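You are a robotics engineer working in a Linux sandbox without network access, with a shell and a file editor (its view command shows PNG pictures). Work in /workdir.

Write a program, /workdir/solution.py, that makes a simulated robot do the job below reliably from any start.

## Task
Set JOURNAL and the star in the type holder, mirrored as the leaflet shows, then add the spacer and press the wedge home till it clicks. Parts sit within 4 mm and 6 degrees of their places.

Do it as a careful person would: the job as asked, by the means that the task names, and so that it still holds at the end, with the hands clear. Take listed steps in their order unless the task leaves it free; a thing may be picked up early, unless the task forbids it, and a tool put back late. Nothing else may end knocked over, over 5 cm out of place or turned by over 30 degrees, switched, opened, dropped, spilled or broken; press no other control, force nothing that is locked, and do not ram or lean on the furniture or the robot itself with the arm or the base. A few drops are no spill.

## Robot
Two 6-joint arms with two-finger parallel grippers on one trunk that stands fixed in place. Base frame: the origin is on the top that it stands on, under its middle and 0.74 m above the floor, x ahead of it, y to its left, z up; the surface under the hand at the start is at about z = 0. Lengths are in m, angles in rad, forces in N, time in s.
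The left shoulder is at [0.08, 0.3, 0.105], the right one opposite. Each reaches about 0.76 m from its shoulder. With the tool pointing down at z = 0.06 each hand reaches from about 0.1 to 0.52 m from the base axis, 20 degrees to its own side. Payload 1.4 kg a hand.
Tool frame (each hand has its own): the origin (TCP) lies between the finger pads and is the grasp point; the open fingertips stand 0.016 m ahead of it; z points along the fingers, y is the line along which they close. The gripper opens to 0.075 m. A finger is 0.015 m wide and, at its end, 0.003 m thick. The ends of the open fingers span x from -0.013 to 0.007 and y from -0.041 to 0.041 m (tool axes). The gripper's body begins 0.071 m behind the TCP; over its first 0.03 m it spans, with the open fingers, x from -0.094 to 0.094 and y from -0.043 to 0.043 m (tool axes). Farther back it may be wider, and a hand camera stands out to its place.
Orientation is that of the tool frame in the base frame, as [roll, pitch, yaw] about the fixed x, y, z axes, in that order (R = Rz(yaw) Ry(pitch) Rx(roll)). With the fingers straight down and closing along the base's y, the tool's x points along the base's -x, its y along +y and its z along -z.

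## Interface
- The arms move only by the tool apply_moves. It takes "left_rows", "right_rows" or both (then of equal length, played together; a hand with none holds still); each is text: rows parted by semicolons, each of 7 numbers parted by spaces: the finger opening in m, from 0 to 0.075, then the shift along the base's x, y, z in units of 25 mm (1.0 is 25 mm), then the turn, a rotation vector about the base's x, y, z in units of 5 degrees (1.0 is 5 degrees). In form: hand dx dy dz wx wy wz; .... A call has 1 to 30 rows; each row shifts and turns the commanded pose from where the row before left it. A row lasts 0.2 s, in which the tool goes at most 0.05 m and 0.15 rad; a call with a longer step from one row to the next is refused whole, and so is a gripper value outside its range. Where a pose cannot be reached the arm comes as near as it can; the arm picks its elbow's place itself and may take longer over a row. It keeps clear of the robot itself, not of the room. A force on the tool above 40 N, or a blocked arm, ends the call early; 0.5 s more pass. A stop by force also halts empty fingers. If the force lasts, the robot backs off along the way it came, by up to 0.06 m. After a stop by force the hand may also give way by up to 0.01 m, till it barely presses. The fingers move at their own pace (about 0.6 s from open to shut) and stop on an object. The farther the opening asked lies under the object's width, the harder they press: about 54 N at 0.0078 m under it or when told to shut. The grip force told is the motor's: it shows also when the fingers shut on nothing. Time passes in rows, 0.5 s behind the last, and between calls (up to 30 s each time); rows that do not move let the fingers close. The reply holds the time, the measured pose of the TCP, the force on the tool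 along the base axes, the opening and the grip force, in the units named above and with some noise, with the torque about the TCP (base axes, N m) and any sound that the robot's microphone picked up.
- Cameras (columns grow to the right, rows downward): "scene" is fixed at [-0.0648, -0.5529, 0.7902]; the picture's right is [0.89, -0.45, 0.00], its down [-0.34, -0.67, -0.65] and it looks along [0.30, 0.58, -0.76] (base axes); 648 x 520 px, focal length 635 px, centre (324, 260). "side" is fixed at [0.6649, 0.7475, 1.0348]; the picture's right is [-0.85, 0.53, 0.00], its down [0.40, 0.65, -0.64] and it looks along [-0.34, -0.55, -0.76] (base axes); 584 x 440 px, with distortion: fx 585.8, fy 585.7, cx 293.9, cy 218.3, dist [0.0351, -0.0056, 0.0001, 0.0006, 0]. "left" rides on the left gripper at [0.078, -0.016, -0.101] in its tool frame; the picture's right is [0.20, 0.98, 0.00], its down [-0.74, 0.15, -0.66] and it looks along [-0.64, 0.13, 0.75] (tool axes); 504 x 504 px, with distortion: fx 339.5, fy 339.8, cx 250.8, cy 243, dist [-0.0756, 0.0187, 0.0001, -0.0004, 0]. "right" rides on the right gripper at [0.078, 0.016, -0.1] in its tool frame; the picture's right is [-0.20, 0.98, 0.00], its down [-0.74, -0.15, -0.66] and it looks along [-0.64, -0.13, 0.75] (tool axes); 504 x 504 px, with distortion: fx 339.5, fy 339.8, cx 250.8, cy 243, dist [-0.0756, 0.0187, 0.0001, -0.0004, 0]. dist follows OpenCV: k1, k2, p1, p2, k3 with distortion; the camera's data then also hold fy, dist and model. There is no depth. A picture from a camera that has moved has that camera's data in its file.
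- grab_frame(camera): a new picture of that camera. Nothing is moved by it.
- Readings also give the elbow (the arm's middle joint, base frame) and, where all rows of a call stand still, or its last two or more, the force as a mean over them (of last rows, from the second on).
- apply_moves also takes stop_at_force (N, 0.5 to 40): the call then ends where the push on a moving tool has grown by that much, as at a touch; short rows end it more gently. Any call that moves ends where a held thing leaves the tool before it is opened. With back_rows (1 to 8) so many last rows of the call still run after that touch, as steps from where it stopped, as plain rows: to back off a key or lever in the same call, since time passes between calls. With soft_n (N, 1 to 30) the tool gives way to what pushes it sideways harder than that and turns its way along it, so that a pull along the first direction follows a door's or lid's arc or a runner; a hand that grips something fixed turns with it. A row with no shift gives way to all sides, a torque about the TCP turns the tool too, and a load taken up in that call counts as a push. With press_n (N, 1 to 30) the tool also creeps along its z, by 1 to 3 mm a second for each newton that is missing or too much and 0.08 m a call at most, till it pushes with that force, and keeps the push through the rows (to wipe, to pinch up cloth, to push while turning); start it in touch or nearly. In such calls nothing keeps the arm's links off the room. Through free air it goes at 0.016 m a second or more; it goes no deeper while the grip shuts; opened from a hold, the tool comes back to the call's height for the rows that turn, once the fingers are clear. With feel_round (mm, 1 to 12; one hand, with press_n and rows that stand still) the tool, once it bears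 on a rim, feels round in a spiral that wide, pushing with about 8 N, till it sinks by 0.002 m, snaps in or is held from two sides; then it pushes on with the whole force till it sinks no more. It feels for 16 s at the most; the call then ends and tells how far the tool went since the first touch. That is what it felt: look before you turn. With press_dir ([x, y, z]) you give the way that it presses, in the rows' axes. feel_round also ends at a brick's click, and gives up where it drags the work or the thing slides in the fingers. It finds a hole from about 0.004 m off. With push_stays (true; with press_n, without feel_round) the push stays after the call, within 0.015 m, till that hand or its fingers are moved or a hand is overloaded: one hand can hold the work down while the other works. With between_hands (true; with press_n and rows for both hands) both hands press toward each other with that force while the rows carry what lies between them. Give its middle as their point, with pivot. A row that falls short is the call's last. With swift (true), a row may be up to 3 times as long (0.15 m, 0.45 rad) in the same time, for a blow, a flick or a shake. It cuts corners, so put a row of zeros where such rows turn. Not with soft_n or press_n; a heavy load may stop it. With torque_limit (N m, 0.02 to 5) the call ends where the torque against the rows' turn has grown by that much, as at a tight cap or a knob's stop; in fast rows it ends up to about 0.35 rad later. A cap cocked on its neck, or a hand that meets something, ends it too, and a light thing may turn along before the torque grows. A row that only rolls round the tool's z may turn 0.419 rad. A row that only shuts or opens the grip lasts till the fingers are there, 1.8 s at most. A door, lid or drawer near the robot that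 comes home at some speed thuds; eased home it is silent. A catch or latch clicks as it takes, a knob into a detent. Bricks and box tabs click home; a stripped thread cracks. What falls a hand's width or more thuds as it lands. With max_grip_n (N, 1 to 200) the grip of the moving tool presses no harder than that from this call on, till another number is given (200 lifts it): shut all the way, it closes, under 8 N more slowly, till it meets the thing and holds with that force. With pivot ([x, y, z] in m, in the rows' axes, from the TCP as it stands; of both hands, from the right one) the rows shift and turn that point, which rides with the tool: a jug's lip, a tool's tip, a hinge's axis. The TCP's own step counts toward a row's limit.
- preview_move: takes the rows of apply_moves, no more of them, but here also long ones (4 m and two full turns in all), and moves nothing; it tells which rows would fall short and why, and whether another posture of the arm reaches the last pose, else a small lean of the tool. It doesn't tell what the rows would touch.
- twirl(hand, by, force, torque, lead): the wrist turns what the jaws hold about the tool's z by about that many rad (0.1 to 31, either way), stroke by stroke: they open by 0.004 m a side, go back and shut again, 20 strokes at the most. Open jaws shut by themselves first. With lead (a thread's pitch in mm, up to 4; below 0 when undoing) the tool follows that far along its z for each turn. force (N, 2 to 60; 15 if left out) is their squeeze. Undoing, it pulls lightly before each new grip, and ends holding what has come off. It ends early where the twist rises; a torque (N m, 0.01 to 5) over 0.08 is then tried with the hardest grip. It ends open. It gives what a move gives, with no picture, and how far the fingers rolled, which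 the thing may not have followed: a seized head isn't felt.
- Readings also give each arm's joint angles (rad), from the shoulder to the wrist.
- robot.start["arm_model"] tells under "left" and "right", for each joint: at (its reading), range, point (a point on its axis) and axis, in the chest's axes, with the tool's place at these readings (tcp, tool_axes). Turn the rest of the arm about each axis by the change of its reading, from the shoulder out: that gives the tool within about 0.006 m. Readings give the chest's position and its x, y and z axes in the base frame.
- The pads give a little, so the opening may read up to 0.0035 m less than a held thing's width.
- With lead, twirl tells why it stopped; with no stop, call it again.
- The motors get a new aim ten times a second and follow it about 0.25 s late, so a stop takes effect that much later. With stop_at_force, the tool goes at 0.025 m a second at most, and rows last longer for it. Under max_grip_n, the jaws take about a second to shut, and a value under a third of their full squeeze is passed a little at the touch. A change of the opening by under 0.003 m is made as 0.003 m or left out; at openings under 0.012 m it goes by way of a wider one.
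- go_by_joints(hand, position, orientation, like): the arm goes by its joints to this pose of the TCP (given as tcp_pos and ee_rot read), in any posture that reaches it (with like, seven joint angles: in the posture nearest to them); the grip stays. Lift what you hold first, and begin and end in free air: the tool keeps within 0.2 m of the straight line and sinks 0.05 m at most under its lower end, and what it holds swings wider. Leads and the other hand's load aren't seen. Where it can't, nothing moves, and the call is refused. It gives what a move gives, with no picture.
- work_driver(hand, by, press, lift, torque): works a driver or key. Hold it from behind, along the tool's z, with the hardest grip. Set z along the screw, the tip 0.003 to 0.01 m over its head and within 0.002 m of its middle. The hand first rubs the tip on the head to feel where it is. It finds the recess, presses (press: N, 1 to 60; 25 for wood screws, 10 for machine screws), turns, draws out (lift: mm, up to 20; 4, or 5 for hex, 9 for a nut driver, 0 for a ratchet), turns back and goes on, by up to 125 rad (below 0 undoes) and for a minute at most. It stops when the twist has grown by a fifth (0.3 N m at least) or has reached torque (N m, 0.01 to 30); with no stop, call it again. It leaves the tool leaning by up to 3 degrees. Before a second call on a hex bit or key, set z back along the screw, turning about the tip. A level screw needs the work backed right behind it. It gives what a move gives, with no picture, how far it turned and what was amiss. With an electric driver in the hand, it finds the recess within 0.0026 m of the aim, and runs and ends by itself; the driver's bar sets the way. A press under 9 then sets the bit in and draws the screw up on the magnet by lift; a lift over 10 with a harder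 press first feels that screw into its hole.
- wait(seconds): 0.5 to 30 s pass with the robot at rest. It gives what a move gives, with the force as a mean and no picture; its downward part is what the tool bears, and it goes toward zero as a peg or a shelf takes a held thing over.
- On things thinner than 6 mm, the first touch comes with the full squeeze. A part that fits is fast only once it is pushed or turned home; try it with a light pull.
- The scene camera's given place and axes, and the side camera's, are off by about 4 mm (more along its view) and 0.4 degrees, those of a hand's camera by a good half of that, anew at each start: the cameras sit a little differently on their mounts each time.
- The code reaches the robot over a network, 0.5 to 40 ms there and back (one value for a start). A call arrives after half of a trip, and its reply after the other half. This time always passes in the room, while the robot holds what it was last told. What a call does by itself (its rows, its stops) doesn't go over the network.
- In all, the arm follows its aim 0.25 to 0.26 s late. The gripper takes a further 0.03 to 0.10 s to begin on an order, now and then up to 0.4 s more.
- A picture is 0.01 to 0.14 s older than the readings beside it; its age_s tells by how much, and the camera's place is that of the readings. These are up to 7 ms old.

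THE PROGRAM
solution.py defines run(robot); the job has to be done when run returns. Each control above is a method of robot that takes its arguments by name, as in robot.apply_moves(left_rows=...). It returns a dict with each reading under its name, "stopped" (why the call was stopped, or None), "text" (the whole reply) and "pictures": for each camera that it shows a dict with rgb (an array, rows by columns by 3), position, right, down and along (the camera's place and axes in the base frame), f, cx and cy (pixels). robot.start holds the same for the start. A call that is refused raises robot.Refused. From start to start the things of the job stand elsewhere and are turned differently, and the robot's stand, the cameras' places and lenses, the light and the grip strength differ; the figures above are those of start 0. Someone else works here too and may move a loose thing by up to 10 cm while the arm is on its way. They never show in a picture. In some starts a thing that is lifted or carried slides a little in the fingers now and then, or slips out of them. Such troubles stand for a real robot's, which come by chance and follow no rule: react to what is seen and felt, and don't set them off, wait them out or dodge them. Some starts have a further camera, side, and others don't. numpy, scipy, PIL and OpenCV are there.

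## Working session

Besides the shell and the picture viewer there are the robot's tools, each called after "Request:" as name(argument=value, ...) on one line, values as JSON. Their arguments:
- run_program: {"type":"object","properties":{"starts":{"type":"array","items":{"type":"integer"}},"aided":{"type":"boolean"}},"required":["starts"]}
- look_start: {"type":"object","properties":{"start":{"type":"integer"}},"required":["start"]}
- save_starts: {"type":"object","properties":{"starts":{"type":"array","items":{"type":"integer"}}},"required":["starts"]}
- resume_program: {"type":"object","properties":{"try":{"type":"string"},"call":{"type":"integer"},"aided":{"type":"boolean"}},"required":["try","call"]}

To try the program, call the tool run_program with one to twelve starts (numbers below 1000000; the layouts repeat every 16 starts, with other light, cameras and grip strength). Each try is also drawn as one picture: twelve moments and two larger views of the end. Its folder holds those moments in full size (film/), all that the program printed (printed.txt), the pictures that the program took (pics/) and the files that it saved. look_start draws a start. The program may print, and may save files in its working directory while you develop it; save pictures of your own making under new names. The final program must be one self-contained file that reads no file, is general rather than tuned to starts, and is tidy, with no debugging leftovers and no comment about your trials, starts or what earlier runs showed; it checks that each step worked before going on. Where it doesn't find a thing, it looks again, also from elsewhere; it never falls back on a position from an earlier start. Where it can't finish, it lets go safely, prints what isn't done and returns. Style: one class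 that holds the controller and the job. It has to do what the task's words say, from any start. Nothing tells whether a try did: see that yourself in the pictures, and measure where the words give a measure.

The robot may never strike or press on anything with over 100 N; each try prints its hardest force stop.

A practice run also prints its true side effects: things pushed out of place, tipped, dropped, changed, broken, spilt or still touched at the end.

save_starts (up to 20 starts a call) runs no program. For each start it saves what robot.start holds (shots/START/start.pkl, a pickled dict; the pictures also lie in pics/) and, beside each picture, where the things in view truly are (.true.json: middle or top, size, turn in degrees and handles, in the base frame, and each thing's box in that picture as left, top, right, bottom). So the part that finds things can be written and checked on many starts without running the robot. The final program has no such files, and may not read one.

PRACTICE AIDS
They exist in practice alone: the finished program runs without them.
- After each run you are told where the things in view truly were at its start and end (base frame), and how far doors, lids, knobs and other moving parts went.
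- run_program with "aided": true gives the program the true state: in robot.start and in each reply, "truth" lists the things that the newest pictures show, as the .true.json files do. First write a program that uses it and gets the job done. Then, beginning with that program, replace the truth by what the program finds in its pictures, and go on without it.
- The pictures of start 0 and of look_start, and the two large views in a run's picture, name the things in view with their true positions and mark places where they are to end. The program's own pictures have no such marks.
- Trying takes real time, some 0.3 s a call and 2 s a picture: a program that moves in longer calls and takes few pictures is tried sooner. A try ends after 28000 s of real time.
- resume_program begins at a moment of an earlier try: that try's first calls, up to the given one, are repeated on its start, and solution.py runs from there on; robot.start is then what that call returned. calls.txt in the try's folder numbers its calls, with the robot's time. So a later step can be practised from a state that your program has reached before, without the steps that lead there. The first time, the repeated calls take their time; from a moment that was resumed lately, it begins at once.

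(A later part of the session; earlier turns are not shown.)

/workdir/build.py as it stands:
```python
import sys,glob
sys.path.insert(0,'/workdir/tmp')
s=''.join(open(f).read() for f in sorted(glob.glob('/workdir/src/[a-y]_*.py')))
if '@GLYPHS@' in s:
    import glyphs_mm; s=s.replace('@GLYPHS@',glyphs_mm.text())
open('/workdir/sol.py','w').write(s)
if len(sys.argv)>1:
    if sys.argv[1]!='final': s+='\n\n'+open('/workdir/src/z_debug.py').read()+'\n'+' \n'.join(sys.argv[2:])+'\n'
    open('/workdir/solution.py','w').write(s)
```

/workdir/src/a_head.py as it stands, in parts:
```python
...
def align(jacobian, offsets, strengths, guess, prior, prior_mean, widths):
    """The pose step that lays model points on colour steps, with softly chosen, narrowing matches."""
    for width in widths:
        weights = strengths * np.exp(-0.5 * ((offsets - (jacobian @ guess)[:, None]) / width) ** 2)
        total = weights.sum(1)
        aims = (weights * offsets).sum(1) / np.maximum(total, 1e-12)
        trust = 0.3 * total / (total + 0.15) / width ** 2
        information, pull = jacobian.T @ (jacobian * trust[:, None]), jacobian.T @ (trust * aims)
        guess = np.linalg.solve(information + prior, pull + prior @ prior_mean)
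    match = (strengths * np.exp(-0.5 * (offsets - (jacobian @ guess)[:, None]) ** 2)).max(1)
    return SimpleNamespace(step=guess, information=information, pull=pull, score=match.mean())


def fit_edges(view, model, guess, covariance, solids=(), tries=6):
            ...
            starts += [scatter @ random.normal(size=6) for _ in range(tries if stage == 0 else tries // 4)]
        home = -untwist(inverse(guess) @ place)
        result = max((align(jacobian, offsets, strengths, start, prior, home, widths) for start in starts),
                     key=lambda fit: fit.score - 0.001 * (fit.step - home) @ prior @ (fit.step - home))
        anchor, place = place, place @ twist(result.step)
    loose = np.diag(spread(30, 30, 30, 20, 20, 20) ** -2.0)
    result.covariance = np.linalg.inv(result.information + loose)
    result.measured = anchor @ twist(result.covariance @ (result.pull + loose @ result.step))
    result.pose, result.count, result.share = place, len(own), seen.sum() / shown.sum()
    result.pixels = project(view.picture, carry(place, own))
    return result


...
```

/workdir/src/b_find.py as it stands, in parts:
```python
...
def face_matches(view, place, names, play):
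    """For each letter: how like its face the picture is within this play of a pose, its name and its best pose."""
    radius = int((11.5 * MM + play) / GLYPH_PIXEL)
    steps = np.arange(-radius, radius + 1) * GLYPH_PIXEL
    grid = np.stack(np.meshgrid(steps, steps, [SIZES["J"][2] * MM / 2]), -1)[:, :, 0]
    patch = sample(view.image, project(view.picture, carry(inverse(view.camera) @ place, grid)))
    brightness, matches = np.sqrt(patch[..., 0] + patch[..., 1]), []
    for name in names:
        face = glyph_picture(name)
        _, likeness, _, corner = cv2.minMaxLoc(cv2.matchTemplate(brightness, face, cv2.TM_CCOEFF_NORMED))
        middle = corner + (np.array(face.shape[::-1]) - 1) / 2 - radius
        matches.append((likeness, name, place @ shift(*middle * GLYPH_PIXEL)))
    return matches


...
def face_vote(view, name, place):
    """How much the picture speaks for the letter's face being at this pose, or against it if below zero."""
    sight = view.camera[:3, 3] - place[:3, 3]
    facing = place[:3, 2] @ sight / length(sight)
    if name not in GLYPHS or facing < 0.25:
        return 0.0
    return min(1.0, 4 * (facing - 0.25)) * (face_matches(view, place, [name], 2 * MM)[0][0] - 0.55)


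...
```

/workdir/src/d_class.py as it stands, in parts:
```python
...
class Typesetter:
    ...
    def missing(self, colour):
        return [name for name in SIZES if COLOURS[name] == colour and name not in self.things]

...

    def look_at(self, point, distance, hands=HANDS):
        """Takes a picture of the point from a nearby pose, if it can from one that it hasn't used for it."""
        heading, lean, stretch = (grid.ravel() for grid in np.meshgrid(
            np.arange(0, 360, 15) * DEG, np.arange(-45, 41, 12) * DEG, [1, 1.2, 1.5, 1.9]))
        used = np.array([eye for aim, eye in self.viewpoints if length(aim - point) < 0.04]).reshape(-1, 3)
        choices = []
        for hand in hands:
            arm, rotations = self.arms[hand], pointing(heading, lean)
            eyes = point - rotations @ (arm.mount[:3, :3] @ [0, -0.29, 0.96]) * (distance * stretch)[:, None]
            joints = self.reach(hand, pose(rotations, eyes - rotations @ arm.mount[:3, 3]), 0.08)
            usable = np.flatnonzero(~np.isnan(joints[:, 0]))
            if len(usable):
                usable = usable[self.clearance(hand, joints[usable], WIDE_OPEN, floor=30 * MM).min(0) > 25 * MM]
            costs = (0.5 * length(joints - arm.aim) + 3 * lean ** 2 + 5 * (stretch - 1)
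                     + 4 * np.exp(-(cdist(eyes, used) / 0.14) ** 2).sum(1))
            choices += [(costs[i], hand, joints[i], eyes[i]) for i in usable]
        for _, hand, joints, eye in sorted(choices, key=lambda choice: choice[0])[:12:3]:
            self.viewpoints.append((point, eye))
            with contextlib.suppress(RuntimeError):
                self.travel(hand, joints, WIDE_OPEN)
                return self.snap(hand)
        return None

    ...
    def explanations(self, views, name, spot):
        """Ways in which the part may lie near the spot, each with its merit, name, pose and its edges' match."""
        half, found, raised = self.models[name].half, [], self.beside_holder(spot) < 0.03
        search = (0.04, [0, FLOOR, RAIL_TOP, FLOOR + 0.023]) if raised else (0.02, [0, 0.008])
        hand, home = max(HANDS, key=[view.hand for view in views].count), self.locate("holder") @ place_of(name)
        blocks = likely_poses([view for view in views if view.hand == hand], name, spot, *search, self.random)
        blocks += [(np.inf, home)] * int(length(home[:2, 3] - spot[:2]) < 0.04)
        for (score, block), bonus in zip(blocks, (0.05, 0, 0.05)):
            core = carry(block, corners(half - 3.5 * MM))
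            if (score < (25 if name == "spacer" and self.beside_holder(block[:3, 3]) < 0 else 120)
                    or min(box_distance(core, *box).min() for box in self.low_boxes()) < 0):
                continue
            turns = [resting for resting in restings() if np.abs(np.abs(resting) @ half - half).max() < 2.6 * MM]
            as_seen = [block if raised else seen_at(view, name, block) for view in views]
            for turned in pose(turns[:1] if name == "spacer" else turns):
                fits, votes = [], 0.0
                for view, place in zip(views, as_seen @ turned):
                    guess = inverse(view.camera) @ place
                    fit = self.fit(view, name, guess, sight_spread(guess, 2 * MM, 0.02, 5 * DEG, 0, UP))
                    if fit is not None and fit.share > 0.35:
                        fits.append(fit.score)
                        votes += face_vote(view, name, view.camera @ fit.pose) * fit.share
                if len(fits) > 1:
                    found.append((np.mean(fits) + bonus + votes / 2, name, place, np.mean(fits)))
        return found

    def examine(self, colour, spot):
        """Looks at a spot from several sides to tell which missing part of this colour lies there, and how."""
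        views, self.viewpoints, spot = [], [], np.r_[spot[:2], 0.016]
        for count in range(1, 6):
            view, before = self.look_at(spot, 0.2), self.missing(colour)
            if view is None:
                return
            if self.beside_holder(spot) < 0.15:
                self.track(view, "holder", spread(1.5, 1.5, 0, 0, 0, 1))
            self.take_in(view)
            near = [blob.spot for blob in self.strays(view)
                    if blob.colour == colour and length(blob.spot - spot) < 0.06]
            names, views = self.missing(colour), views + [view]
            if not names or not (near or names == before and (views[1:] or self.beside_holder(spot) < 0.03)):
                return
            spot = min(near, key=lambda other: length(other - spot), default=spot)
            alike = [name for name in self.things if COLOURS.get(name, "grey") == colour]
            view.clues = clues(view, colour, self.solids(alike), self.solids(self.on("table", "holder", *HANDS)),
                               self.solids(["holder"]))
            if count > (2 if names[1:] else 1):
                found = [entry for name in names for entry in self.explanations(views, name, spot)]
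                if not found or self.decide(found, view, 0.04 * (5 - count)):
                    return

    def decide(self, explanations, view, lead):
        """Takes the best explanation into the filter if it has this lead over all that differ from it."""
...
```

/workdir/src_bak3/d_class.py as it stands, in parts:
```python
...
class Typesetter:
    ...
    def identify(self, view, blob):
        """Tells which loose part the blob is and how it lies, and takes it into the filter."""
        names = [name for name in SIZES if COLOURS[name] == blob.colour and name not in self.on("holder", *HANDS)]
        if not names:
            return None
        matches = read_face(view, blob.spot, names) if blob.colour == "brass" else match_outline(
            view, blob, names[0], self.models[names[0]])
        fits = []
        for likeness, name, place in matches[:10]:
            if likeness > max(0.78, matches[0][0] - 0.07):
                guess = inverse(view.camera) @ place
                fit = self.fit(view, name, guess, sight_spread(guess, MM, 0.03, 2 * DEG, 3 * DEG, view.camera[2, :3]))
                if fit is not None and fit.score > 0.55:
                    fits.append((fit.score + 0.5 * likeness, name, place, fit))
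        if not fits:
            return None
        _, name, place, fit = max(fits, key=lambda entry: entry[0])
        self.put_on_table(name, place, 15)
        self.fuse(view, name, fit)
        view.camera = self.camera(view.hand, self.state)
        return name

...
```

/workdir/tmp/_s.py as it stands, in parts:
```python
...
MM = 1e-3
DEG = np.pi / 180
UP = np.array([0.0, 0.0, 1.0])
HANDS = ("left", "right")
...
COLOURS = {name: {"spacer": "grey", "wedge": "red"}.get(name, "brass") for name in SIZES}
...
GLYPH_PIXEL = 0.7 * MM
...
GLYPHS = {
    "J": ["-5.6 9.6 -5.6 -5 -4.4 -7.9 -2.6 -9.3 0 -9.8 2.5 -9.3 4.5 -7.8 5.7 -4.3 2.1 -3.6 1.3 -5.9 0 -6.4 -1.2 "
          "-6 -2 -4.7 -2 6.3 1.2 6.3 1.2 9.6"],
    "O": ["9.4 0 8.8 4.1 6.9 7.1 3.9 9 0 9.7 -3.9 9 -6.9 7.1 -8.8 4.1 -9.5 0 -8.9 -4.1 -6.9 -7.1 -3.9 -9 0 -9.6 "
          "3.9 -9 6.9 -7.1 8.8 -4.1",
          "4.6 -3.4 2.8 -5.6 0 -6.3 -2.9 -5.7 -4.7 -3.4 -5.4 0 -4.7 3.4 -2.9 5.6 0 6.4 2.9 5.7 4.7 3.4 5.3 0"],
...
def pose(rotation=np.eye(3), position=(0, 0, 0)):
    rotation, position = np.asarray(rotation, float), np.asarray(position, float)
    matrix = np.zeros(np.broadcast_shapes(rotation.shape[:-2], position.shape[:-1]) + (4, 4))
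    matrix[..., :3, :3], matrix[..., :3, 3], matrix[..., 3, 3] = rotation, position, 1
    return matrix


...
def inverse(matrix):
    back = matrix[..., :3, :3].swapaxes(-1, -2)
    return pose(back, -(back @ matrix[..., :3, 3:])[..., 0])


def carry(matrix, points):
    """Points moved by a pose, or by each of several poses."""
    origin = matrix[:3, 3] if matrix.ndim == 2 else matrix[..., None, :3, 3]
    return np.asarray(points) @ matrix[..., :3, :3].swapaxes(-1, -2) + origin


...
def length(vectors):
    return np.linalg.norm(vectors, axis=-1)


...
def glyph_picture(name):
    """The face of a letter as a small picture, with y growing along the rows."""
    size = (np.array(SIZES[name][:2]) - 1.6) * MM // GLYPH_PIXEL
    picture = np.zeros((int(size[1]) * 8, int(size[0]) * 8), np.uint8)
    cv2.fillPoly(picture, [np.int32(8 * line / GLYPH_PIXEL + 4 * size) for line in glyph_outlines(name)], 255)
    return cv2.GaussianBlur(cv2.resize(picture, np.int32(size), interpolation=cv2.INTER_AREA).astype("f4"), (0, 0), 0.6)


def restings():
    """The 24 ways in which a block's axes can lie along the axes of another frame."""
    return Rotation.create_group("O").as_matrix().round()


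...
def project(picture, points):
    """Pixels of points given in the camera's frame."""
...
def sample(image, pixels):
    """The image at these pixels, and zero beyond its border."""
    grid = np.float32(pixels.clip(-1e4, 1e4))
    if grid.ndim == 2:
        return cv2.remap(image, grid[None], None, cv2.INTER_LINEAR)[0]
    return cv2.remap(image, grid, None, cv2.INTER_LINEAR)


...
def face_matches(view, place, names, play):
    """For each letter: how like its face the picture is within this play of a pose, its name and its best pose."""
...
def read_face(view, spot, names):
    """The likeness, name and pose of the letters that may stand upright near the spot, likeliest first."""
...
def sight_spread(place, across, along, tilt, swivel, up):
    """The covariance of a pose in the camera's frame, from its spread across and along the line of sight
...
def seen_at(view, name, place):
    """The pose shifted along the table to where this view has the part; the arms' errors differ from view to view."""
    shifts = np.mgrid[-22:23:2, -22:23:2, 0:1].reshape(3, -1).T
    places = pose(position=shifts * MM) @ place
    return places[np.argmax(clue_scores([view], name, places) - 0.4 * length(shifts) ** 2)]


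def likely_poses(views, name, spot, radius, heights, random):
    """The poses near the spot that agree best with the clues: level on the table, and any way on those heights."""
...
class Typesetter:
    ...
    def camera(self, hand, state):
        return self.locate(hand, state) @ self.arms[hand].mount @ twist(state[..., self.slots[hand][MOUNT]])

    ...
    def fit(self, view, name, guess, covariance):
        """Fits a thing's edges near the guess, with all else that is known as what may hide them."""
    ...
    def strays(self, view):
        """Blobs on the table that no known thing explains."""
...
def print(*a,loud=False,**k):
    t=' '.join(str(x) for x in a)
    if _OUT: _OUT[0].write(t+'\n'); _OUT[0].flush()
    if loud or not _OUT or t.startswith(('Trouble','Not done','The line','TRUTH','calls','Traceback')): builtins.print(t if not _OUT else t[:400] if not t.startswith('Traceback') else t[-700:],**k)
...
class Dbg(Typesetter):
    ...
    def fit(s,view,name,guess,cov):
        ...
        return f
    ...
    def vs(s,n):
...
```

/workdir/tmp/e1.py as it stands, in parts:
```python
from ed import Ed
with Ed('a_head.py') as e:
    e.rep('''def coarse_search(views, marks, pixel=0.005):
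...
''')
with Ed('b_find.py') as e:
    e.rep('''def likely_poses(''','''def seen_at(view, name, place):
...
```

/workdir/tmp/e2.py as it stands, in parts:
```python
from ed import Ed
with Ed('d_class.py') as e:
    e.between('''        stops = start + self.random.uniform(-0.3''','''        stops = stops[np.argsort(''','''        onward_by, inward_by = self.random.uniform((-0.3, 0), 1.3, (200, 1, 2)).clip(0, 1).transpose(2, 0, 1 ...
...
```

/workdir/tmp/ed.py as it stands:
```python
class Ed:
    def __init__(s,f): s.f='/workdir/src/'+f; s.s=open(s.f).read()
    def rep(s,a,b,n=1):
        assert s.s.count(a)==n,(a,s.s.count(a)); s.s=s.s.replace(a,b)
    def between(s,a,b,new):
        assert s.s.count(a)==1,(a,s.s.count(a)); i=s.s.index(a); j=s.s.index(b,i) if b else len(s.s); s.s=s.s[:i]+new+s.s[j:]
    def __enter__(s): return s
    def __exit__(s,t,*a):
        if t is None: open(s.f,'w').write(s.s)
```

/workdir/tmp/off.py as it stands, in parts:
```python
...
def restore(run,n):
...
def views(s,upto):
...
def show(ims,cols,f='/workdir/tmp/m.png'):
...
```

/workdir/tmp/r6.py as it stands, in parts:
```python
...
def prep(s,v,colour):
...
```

View /workdir/tmp/m1.png

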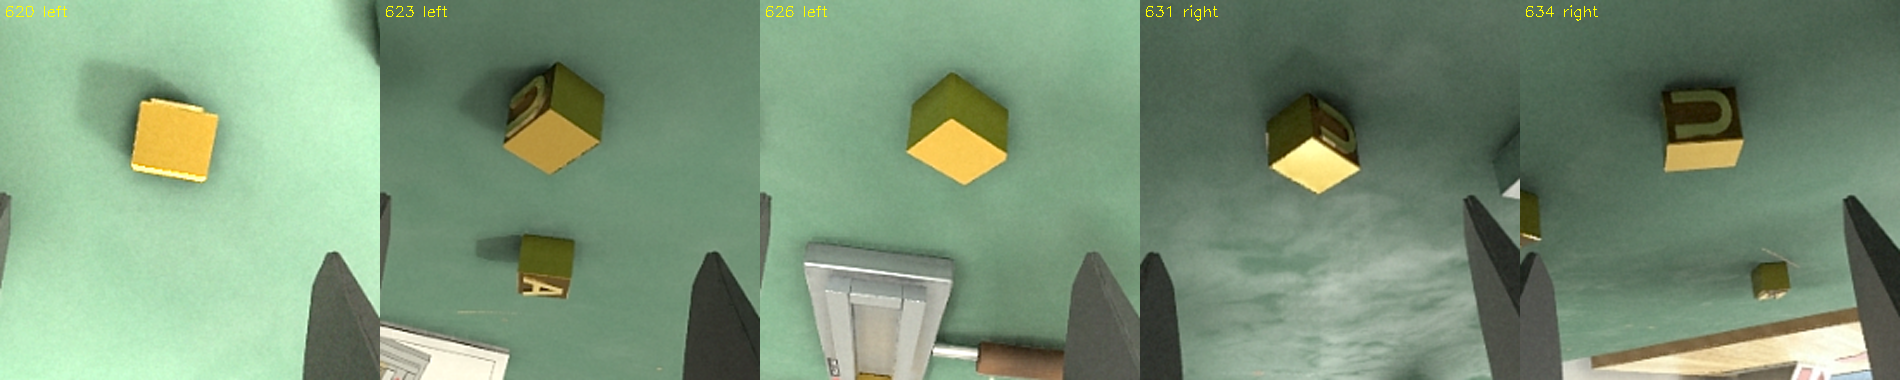

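View /workdir/tmp/m.png

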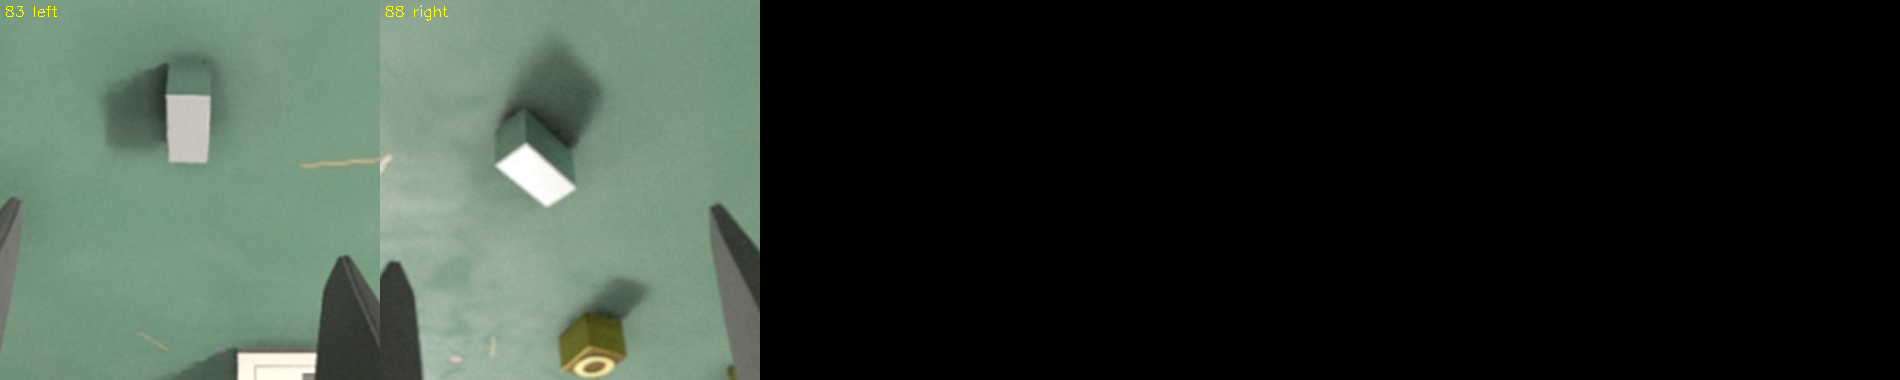

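```bash
cd /workdir && cat > tmp/r6b.py <<'EOF'
exec(open('/workdir/tmp/r6.py').read().split("if __name__")[0])
def detail(run,ck,first,last,name):
    s=restore(run,ck); vs=[v for v in views(s,last) if v.n>=first and v.hand in HANDS]; c=COLOURS[name]; t=s.robot.truth[name]
    for v in vs: prep(s,v,c)
    spot=min([b.spot for b in s.strays(vs[0]) if b.colour==c],key=lambda p:length(p-t['centre'])); half=s.models[name].half
    sc,block=likely_poses([v for v in vs if v.hand==vs[0].hand],name,spot,.02,[0,.008],s.random)[0]; seen=[seen_at(v,name,block) for v in vs]; print(block.round(3),[((p-block)[:2,3]*1e3).round().tolist() for p in seen]); rows=[]
    for r in restings():
        if np.abs(np.abs(r)@half-half).max()>2.6*MM: continue
        out=[]; fs=[]
        for v,b in zip(vs,seen):
            place=b@pose(r); g=inverse(v.camera)@place; f=s.fit(v,name,g,sight_spread(g,2*MM,.02,5*DEG,0,UP)); fs.append(f)
            sight=v.camera[:3,3]-place[:3,3]; fac=place[:3,2]@sight/length(sight)
            out.append((f.score,fac,face_matches(v,v.camera@f.pose,[name],2*MM)[0][0]*(fac>.2),face_matches(v,place,[name],4*MM)[0][0]*(fac>.2)))
        out=np.array(out); rows.append((out[:,2].sum(),place[2,:3].round(1),place[:2,2].round(1),out.T.round(2).tolist(),fs))
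    rows.sort(key=lambda r:-r[0])
    for r in rows[:5]+rows[-2:]: print('  %.2f'%r[0],*r[1:4])
    ims=[]
    for v,f in zip(vs,rows[0][4]):
        c=f.pixels.mean(0).astype(int); im=cv2.resize(np.uint8(v.image[c[1]-45:c[1]+45,c[0]-45:c[0]+45]),None,fx=4,fy=4,interpolation=cv2.INTER_CUBIC)
        for q in f.pixels: cv2.circle(im,np.int32(((q-c+45+.5)*4-.5)),1,(0,0,255),-1)
        ims.append(im)
    return ims
ims=detail('023_start11',617,618,634,'U')+detail('023_start6',379,400,410,'R'); show(ims,4)
EOF
python3 tmp/r6b.py
```

```text
[[ 0.   -0.9   0.44  0.33]
 [ 0.    0.44  0.9  -0.13]
 [-1.    0.    0.    0.01]
 [ 0.    0.    0.    1.  ]] [[0.0, 2.0], [0.0, 0.0], [0.0, -2.0], [-4.0, 14.0], [-4.0, 14.0]]
  1.99 [-1.  0.  0.] [-0.4 -0.9] [[0.85, 0.67, 0.83, 0.71, 0.67], [0.05, 0.4, -0.62, 0.51, 0.88], [0.0, 0.55, 0.0, 0.51, 0.93], [0.0, 0.55, 0.0, 0.48, 0.91]]
  1.64 [0. 0. 1.] [0. 0.] [[0.34, 0.44, 0.35, 0.42, 0.34], [1.0, 0.66, 0.64, 0.62, 0.46], [0.23, 0.31, 0.31, 0.38, 0.41], [0.32, 0.38, 0.31, 0.43, 0.4]]
  1.60 [0. 0. 1.] [0. 0.] [[0.31, 0.42, 0.35, 0.4, 0.29], [1.0, 0.66, 0.64, 0.62, 0.46], [0.3, 0.38, 0.28, 0.35, 0.28], [0.32, 0.38, 0.31, 0.41, 0.42]]
  1.59 [0. 0. 1.] [0. 0.] [[0.48, 0.46, 0.49, 0.5, 0.49], [1.0, 0.66, 0.64, 0.62, 0.46], [0.36, 0.3, 0.3, 0.31, 0.32], [0.36, 0.32, 0.32, 0.31, 0.35]]
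  1.56 [0. 0. 1.] [0. 0.] [[0.48, 0.46, 0.48, 0.49, 0.49], [1.0, 0.66, 0.64, 0.62, 0.46], [0.32, 0.32, 0.33, 0.28, 0.3], [0.35, 0.32, 0.34, 0.33, 0.3]]
  0.00 [ 0.  0. -1.] [0. 0.] [[0.93, 0.89, 0.78, 0.9, 0.78], [-1.0, -0.66, -0.64, -0.62, -0.46], [0.0, 0.0, 0.0, 0.0, 0.0], [0.0, 0.0, 0.0, 0.0, 0.0]]
  -0.09 [0. 1. 0.] [0.4 0.9] [[0.76, 0.54, 0.27, 0.65, 0.59], [-0.05, -0.4, 0.62, -0.51, -0.88], [0.0, 0.0, -0.09, 0.0, 0.0], [0.0, 0.0, -0.05, 0.0, 0.0]]
[[ 0.   -0.94  0.34  0.28]
 [ 0.   -0.34 -0.94 -0.17]
 [ 1.    0.    0.    0.01]
 [ 0.    0.    0.    1.  ]] [[0.0, 0.0], [0.0, 0.0], [2.0, 6.0]]
  1.43 [0. 0. 1.] [0. 0.] [[0.45, 0.45, 0.37], [0.92, 0.8, 0.65], [0.52, 0.46, 0.45], [0.52, 0.49, 0.41]]
  1.18 [0. 0. 1.] [0. 0.] [[0.44, 0.47, 0.37], [0.92, 0.8, 0.65], [0.4, 0.38, 0.4], [0.4, 0.45, 0.4]]
  0.75 [-1.  0.  0.] [-0.3  0.9] [[0.57, 0.89, 0.63], [0.19, -0.58, 0.52], [0.0, 0.0, 0.75], [0.0, 0.0, 0.73]]
  0.49 [1. 0. 0.] [-0.3  0.9] [[0.56, 0.89, 0.52], [0.19, -0.58, 0.52], [0.0, 0.0, 0.49], [0.0, 0.0, 0.54]]
  0.38 [1. 0. 0.] [0.9 0.3] [[0.58, 0.47, 0.3], [-0.34, 0.18, 0.56], [0.0, 0.0, 0.38], [0.0, 0.0, 0.37]]
  -0.07 [-1.  0.  0.] [-0.9 -0.3] [[0.4, 0.53, 0.52], [0.34, -0.18, -0.56], [-0.07, 0.0, 0.0], [0.05, 0.0, 0.0]]
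  -0.18 [-1.  0.  0.] [ 0.3 -0.9] [[0.76, 0.48, 0.76], [-0.19, 0.58, -0.52], [0.0, -0.18, 0.0], [0.0, 0.01, 0.0]]
```

View /workdir/tmp/m.png

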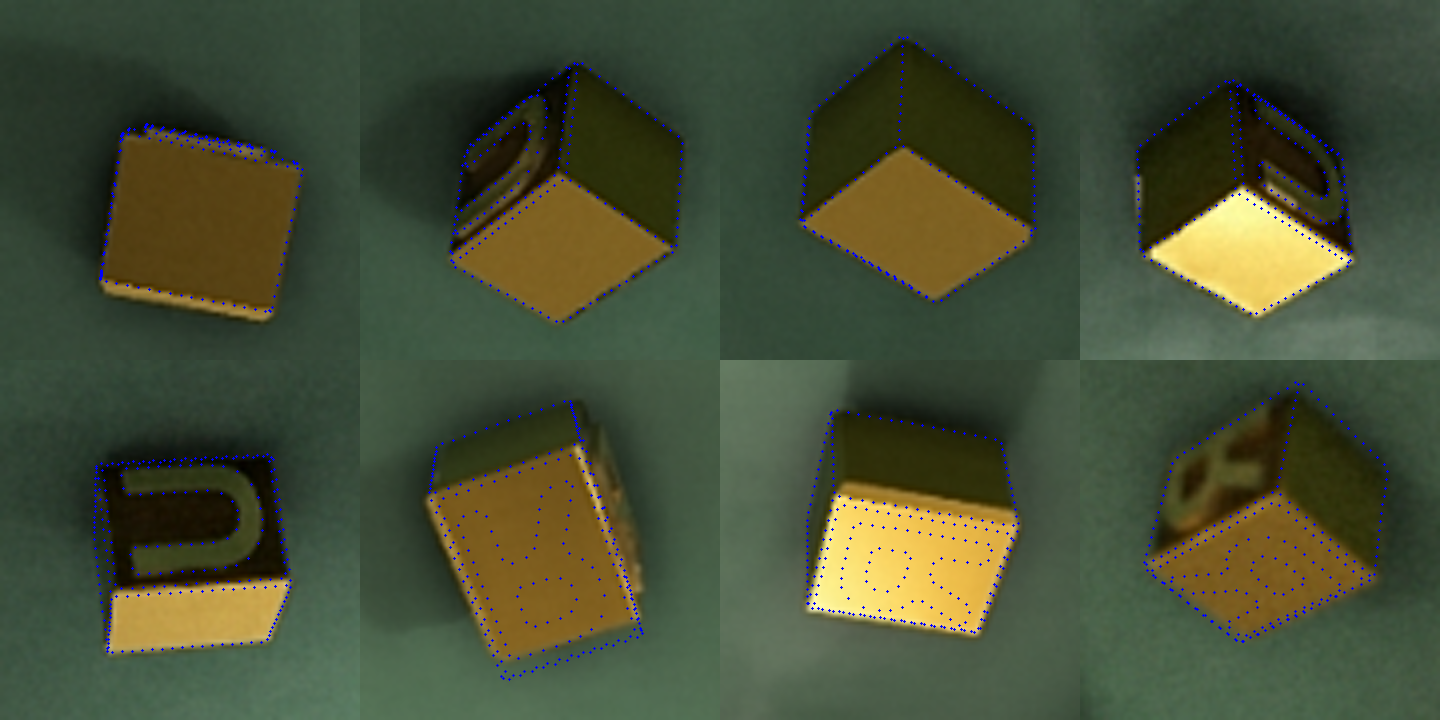

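```bash
cd /workdir && cat > tmp/r6c.py <<'EOF'
exec(open('/workdir/tmp/r6.py').read().split("if __name__")[0])
CH={'R+G':lambda p:np.sqrt(p[...,0]+p[...,1]),'G':lambda p:np.sqrt(p[...,1]),'G+B':lambda p:np.sqrt(p[...,1]+p[...,2]),'2G-R':lambda p:np.sqrt(np.maximum(2*p[...,1]-p[...,0]*.8,0)),'lg':lambda p:np.log(p[...,1]+p[...,2]+8)}
def fm(view,place,name,play,ch):
    radius=int((11.5*MM+play)/GLYPH_PIXEL); steps=np.arange(-radius,radius+1)*GLYPH_PIXEL
    grid=np.stack(np.meshgrid(steps,steps,[.0115]),-1)[:,:,0]
    patch=sample(view.image,project(view.picture,carry(inverse(view.camera)@place,grid)))
    return cv2.matchTemplate(np.float32(ch(patch)),glyph_picture(name),cv2.TM_CCOEFF_NORMED).max()
def detail(run,ck,first,last,name,up,fz):
    s=restore(run,ck); vs=[v for v in views(s,last) if v.n>=first and v.hand in HANDS]; c=COLOURS[name]; t=s.robot.truth[name]
    for v in vs: prep(s,v,c)
    spot=min([b.spot for b in s.strays(vs[0]) if b.colour==c],key=lambda p:length(p-t['centre'])); half=s.models[name].half
    sc,block=likely_poses([v for v in vs if v.hand==vs[0].hand],name,spot,.02,[0,.008],s.random)[0]; seen=[seen_at(v,name,block) for v in vs]; T=[];F=[]
    for r in restings():
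        if np.abs(np.abs(r)@half-half).max()>2.6*MM: continue
        for v,b in zip(vs,seen):
            place=b@pose(r); sight=v.camera[:3,3]-place[:3,3]; fac=place[:3,2]@sight/length(sight)
            if fac<.3: continue
            g=inverse(v.camera)@place; f=s.fit(v,name,g,sight_spread(g,2*MM,.02,5*DEG,0,UP))
            row=[fac]+[fm(v,v.camera@f.pose,name,2*MM,ch) for ch in CH.values()]
            (T if up is not None and place[2,:3]@up>.9 and place[:2,2]@fz>.8 else F).append(row)
    print(run,name,list(CH)); print(np.array(T)); F=np.array(F); print('false mean',F.mean(0),'max',F.max(0))
detail('023_start11',617,618,634,'U',[-1,0,0],[-.4,-.9]); detail('023_start6',379,400,410,'R',[-1,0,0],[-.3,.9]); detail('023_start6',488,493,510,'R',None,None)
rows=[];wr=[]
for run in ('023_start8','023_start9','023_start10','023_start11','023_start12','020_start1','020_start3','020_start4','020_start5','020_start7'):
    import glob,os
    cks=sorted(int(p.split('/')[-1][:-4]) for p in glob.glob(f'/workdir/runs/{run}/ck/*.pkl')); s=restore(run,cks[1]); k=0
    for v in views(s,cks[2]):
        if v.hand not in HANDS: continue
        for b in s.strays(v):
            if b.colour=='brass' and b.clear:
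                m=read_face(v,b.spot,list(GLYPHS)); o=[x for x in m if x[1]!=m[0][1]][0]
                if m[0][0]>.7: rows.append([fm(v,m[0][2],m[0][1],MM,ch) for ch in CH.values()]); wr.append([fm(v,o[2],o[1],MM,ch) for ch in CH.values()])
rows=np.array(rows); wr=np.array(wr); print(len(rows),'upright mean',rows.mean(0),'min',rows.min(0),'p5',np.percentile(rows,5,axis=0),'lead min',(rows-wr).min(0),np.percentile(rows-wr,5,axis=0))
EOF
python3 tmp/r6c.py 2>&1 | grep -v "^#"
```

```text
023_start11 U ['R+G', 'G', 'G+B', '2G-R', 'lg']
[[0.4  0.55 0.6  0.55 0.64 0.57]
 [0.51 0.51 0.58 0.55 0.65 0.58]
 [0.88 0.93 0.95 0.95 0.96 0.95]]
false mean [0.62 0.23 0.23 0.2  0.2  0.21] max [1.   0.49 0.51 0.51 0.52 0.52]
023_start6 R ['R+G', 'G', 'G+B', '2G-R', 'lg']
[[0.52 0.75 0.77 0.72 0.75 0.71]]
false mean [0.63 0.29 0.25 0.19 0.19 0.2 ] max [0.92 0.52 0.45 0.43 0.44 0.44]
023_start6 R ['R+G', 'G', 'G+B', '2G-R', 'lg']
[]
false mean [0.67 0.29 0.25 0.22 0.22 0.22] max [0.97 0.5  0.48 0.46 0.44 0.47]
95 upright mean [0.95 0.95 0.94 0.93 0.92] min [0.86 0.85 0.83 0.79 0.81] p5 [0.92 0.9  0.87 0.85 0.85] lead min [0.13 0.13 0.13 0.12 0.13] [0.16 0.16 0.16 0.16 0.16]
```

```bash
cd /workdir/tmp && cat > e3.py <<'EOF'
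from ed import Ed
with Ed('a_head.py') as e:
    e.rep('''information=information, pull=pull, score=match.mean())''','''information=information, pull=pull, match=match, score=match.mean())''')
    e.rep('''    result.pose, result.count, result.share = place, len(own), seen.sum() / shown.sum()
''','''    result.pose, result.count, result.share = place, len(own), seen.sum() / shown.sum()
    result.outline = np.average(result.match, weights=np.where(model.bright[seen], 0.05, 1))
''')
with Ed('b_find.py') as e:
    e.rep('''np.sqrt(patch[..., 0] + patch[..., 1]), []''','''np.sqrt(patch[..., 1]), []''')
    e.rep('''(face_matches(view, place, [name], 2 * MM)[0][0] - 0.55)''','''(face_matches(view, place, [name], 2 * MM)[0][0] - 0.35 - 0.25 * facing)''')
with Ed('d_class.py') as e:
    e.rep('''                fits, votes = [], 0.0
''','''                fits = []
''')
    e.between('''                        fits.append(fit.score)
''','''        return found

    def examine''','''                        vote = face_vote(view, name, view.camera @ fit.pose) * fit.share
                        fits.append((fit.score, fit.outline if name in GLYPHS else fit.score, vote))
                if len(fits) > 1:
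                    match, shape, vote = np.mean(fits, 0)
                    found.append((shape + bonus + vote * len(fits) / 2, name, place, match))
''')
    e.rep('''    def look_at(self, point, distance, hands=HANDS):
        """Takes a picture of the point from a nearby pose, if it can from one that it hasn't used for it."""''','''    def look_at(self, point, distance, hands=HANDS, side=np.zeros(3)):
        """Takes a picture of the point from a nearby pose, if it can from a new one and from this side."""''')
    e.rep('''                     + 4 * np.exp(-(cdist(eyes, used) / 0.14) ** 2).sum(1))''','''                     + 4 * np.exp(-(cdist(eyes, used) / 0.14) ** 2).sum(1) - 7 * (eyes - point) @ side / (distance * stretch))''')
    e.rep('''        views, self.viewpoints, spot = [], [], np.r_[spot[:2], 0.016]
''','''        views, self.viewpoints, spot, side = [], [], np.r_[spot[:2], 0.016], np.zeros(3)
''')
    e.rep('''self.look_at(spot, 0.2), self.missing(colour)''','''self.look_at(spot, 0.2, side=side), self.missing(colour)''')
    e.rep('''                if not found or self.decide(found, view, 0.04 * (5 - count)):
                    return
''','''                if not found or self.decide(found, view, 0.04 * (5 - count)):
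                    return
                side = max(found, key=lambda entry: entry[0] - (entry[2][2, 2] < -0.5))[2][:3, 2]
''')
EOF
python3 e3.py; cd ..; python3 build.py; python3 tmp/r6.py; cat tmp/t.py | head -40
```

```text
023_start6 [0.292, -0.162, 0.009] 107.0 90 [(400, 'r'), (403, 'r'), (410, 'l')]
   2 1s [(0.85, 0.73, 90, 0), (0.85, 0.73, 90, 0), (0.82, 0.77, 180, -70), (0.81, 0.73, 89, -39), (0.8, 0.75, 180, 110), (0.8, 0.73, 89, 141)]
   3 1s [(0.98, 0.7, 90, 0), (0.93, 0.7, 90, -116), (0.81, 0.66, 90, 0), (0.76, 0.65, 90, 64), (0.76, 0.71, 180, -70), (0.75, 0.7, 180, 110)]
023_start6 [0.395, 0.188, 0.012] 93.0 180 [(493, 'l'), (496, 'l'), (502, 'r'), (507, 'l'), (510, 'l')]
   2 1s [(0.76, 0.71, 180, -91), (0.76, 0.71, 180, 89), (0.75, 0.54, 90, 0), (0.74, 0.54, 90, 0), (0.71, 0.71, 179, 88), (0.71, 0.71, 179, -92)]
   3 1s [(0.8, 0.75, 180, -91), (0.8, 0.75, 180, 89), (0.75, 0.75, 178, -91), (0.75, 0.75, 178, 89), (0.65, 0.49, 90, -91), (0.61, 0.5, 90, -91)]
   4 1s [(0.78, 0.73, 180, -91), (0.78, 0.73, 180, 89), (0.73, 0.73, 179, -91), (0.73, 0.73, 179, 89), (0.64, 0.51, 90, -91), (0.62, 0.5, 90, 89)]
   5 2s [(0.77, 0.72, 180, -91), (0.77, 0.72, 180, 89), (0.72, 0.72, 179, -91), (0.72, 0.72, 179, 89), (0.64, 0.48, 90, -91), (0.62, 0.46, 90, 89)]
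023_start10 [0.225, -0.102, 0.01] -137.0 0 [(83, 'l'), (88, 'r')]
   2 0s [(0.84, 0.79, 0, -131), (0.79, 0.79, 172, 40)]
023_start10 [0.119, 0.141, 0.008] 125.0 90 [(62, 'l'), (65, 'l'), (71, 'r'), (74, 'r')]
   2 1s [(0.8, 0.75, 90, 0), (0.8, 0.75, 90, 0), (0.74, 0.74, 86, 70), (0.74, 0.74, 86, -110), (0.65, 0.65, 94, 70), (0.64, 0.64, 94, -110)]
   3 1s [(0.79, 0.74, 90, 0), (0.79, 0.74, 90, 0), (0.73, 0.73, 85, 72), (0.73, 0.73, 85, -108), (0.65, 0.6, 90, 0), (0.65, 0.6, 90, 0)]
   4 1s [(0.77, 0.72, 90, 0), (0.77, 0.72, 90, 0), (0.72, 0.72, 90, -147), (0.72, 0.72, 90, 33), (0.68, 0.63, 90, 0), (0.67, 0.62, 90, 0)]
023_start11 [0.321, -0.127, 0.01] -120.0 90 [(620, 'l'), (623, 'l'), (626, 'l'), (631, 'r'), (634, 'r')]
   2 1s [(0.95, 0.9, 180, 61), (0.95, 0.9, 180, -119), (0.95, 0.75, 90, 0), (0.93, 0.88, 90, 0), (0.92, 0.87, 90, 0), (0.91, 0.91, 172, 61)]
   3 2s [(0.95, 0.78, 90, 0), (0.91, 0.86, 180, -116), (0.91, 0.86, 180, 64), (0.91, 0.71, 86, -91), (0.86, 0.86, 176, -117), (0.86, 0.86, 176, 63)]
   4 2s [(1.01, 0.76, 90, 0), (0.97, 0.7, 85, -101), (0.92, 0.87, 180, -115), (0.92, 0.87, 180, 65), (0.87, 0.87, 175, 57), (0.87, 0.87, 175, -123)]
   5 3s [(1.19, 0.74, 90, 0), (1.15, 0.7, 87, -85), (0.91, 0.86, 180, -115), (0.91, 0.86, 180, 65), (0.85, 0.85, 176, -115), (0.85, 0.85, 176, 65)]
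exec(open('/workdir/tmp/off.py').read())
import time
def test(run,n,m,name,pt,K=(2,3,4),ims=None):
    s=restore(run,n); s.things.pop(name,None); vs=[]; col=COLOURS[name]; spot=np.array(pt)
    for v in views(s,m):
        if v.hand not in HANDS: continue
        c=carry(inverse(v.camera),spot); q=project(v.picture,c)
        if c[2]>.26 or not(40<q[0]<460 and 40<q[1]<380) or sample(v.free,q[None])[0]<.5: continue
        if s.beside_holder(spot)<.15: s.track(v,'holder',spread(1.5,1.5,0,0,0,1))
        t0=time.time(); alike=[x for x in s.things if COLOURS.get(x,'grey')==col]
        v.clues=clues(v,col,s.solids(alike),s.solids(s.on('table','holder',*HANDS)),s.solids(['holder'])); vs.append(v); t1=time.time(); v.q=q
        if len(vs) in K:
            lp=likely_poses(vs,name,spot,.04 if s.beside_holder(spot)<.03 else .02,[0,FLOOR,RAIL_TOP,.037] if s.beside_holder(spot)<.05 else [0,.008],s.random); t2=time.time()
            print([(round(a),(b[:3,3]*1e3).round(),round(np.arccos(np.abs(b[2,:3]).max())/DEG)) for a,b in lp])
            ex=s.explanations(vs,name,spot); t3=time.time()
            if ex: s.decide(ex,v,0); s.things.pop(name,None)
            print('times %.1f %.1f %.1f'%(t1-t0,t2-t1,t3-t2))
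        if len(vs)>=K[-1]: break
    if ims is not None:
        for v in vs:
            a=np.uint8((v.image/v.image.max())**.7*255); b=np.uint8(np.dstack([v.clues[...,0]*.5+.5,v.clues[...,1]+.3,v.clues[...,1]+.3]).clip(0,1)*255)
            if ex:
                P=max(ex,key=lambda e:e[0])[2]
                for q in project(v.picture,carry(inverse(v.camera)@P,corners(s.models[name].half))): cv2.circle(a,np.int32(q),1,(0,0,255),-1)
            ims.append(np.vstack([cv2.resize(cv2.getRectSubPix(im,(130,130),tuple(v.q)),(200,200)) for im in (a,b)]))
if __name__=='__main__':
    ims=[]
    test('017_start2',99,300,'J',(.26,.02,.016),ims=ims); test('017_start3',281,345,'N',(.19,-.095,.016),ims=ims)
    show(ims,8)
```

```bash
cd /workdir && python3 build.py dbg "Dbg.V=1"
```

```text
(no output)
```

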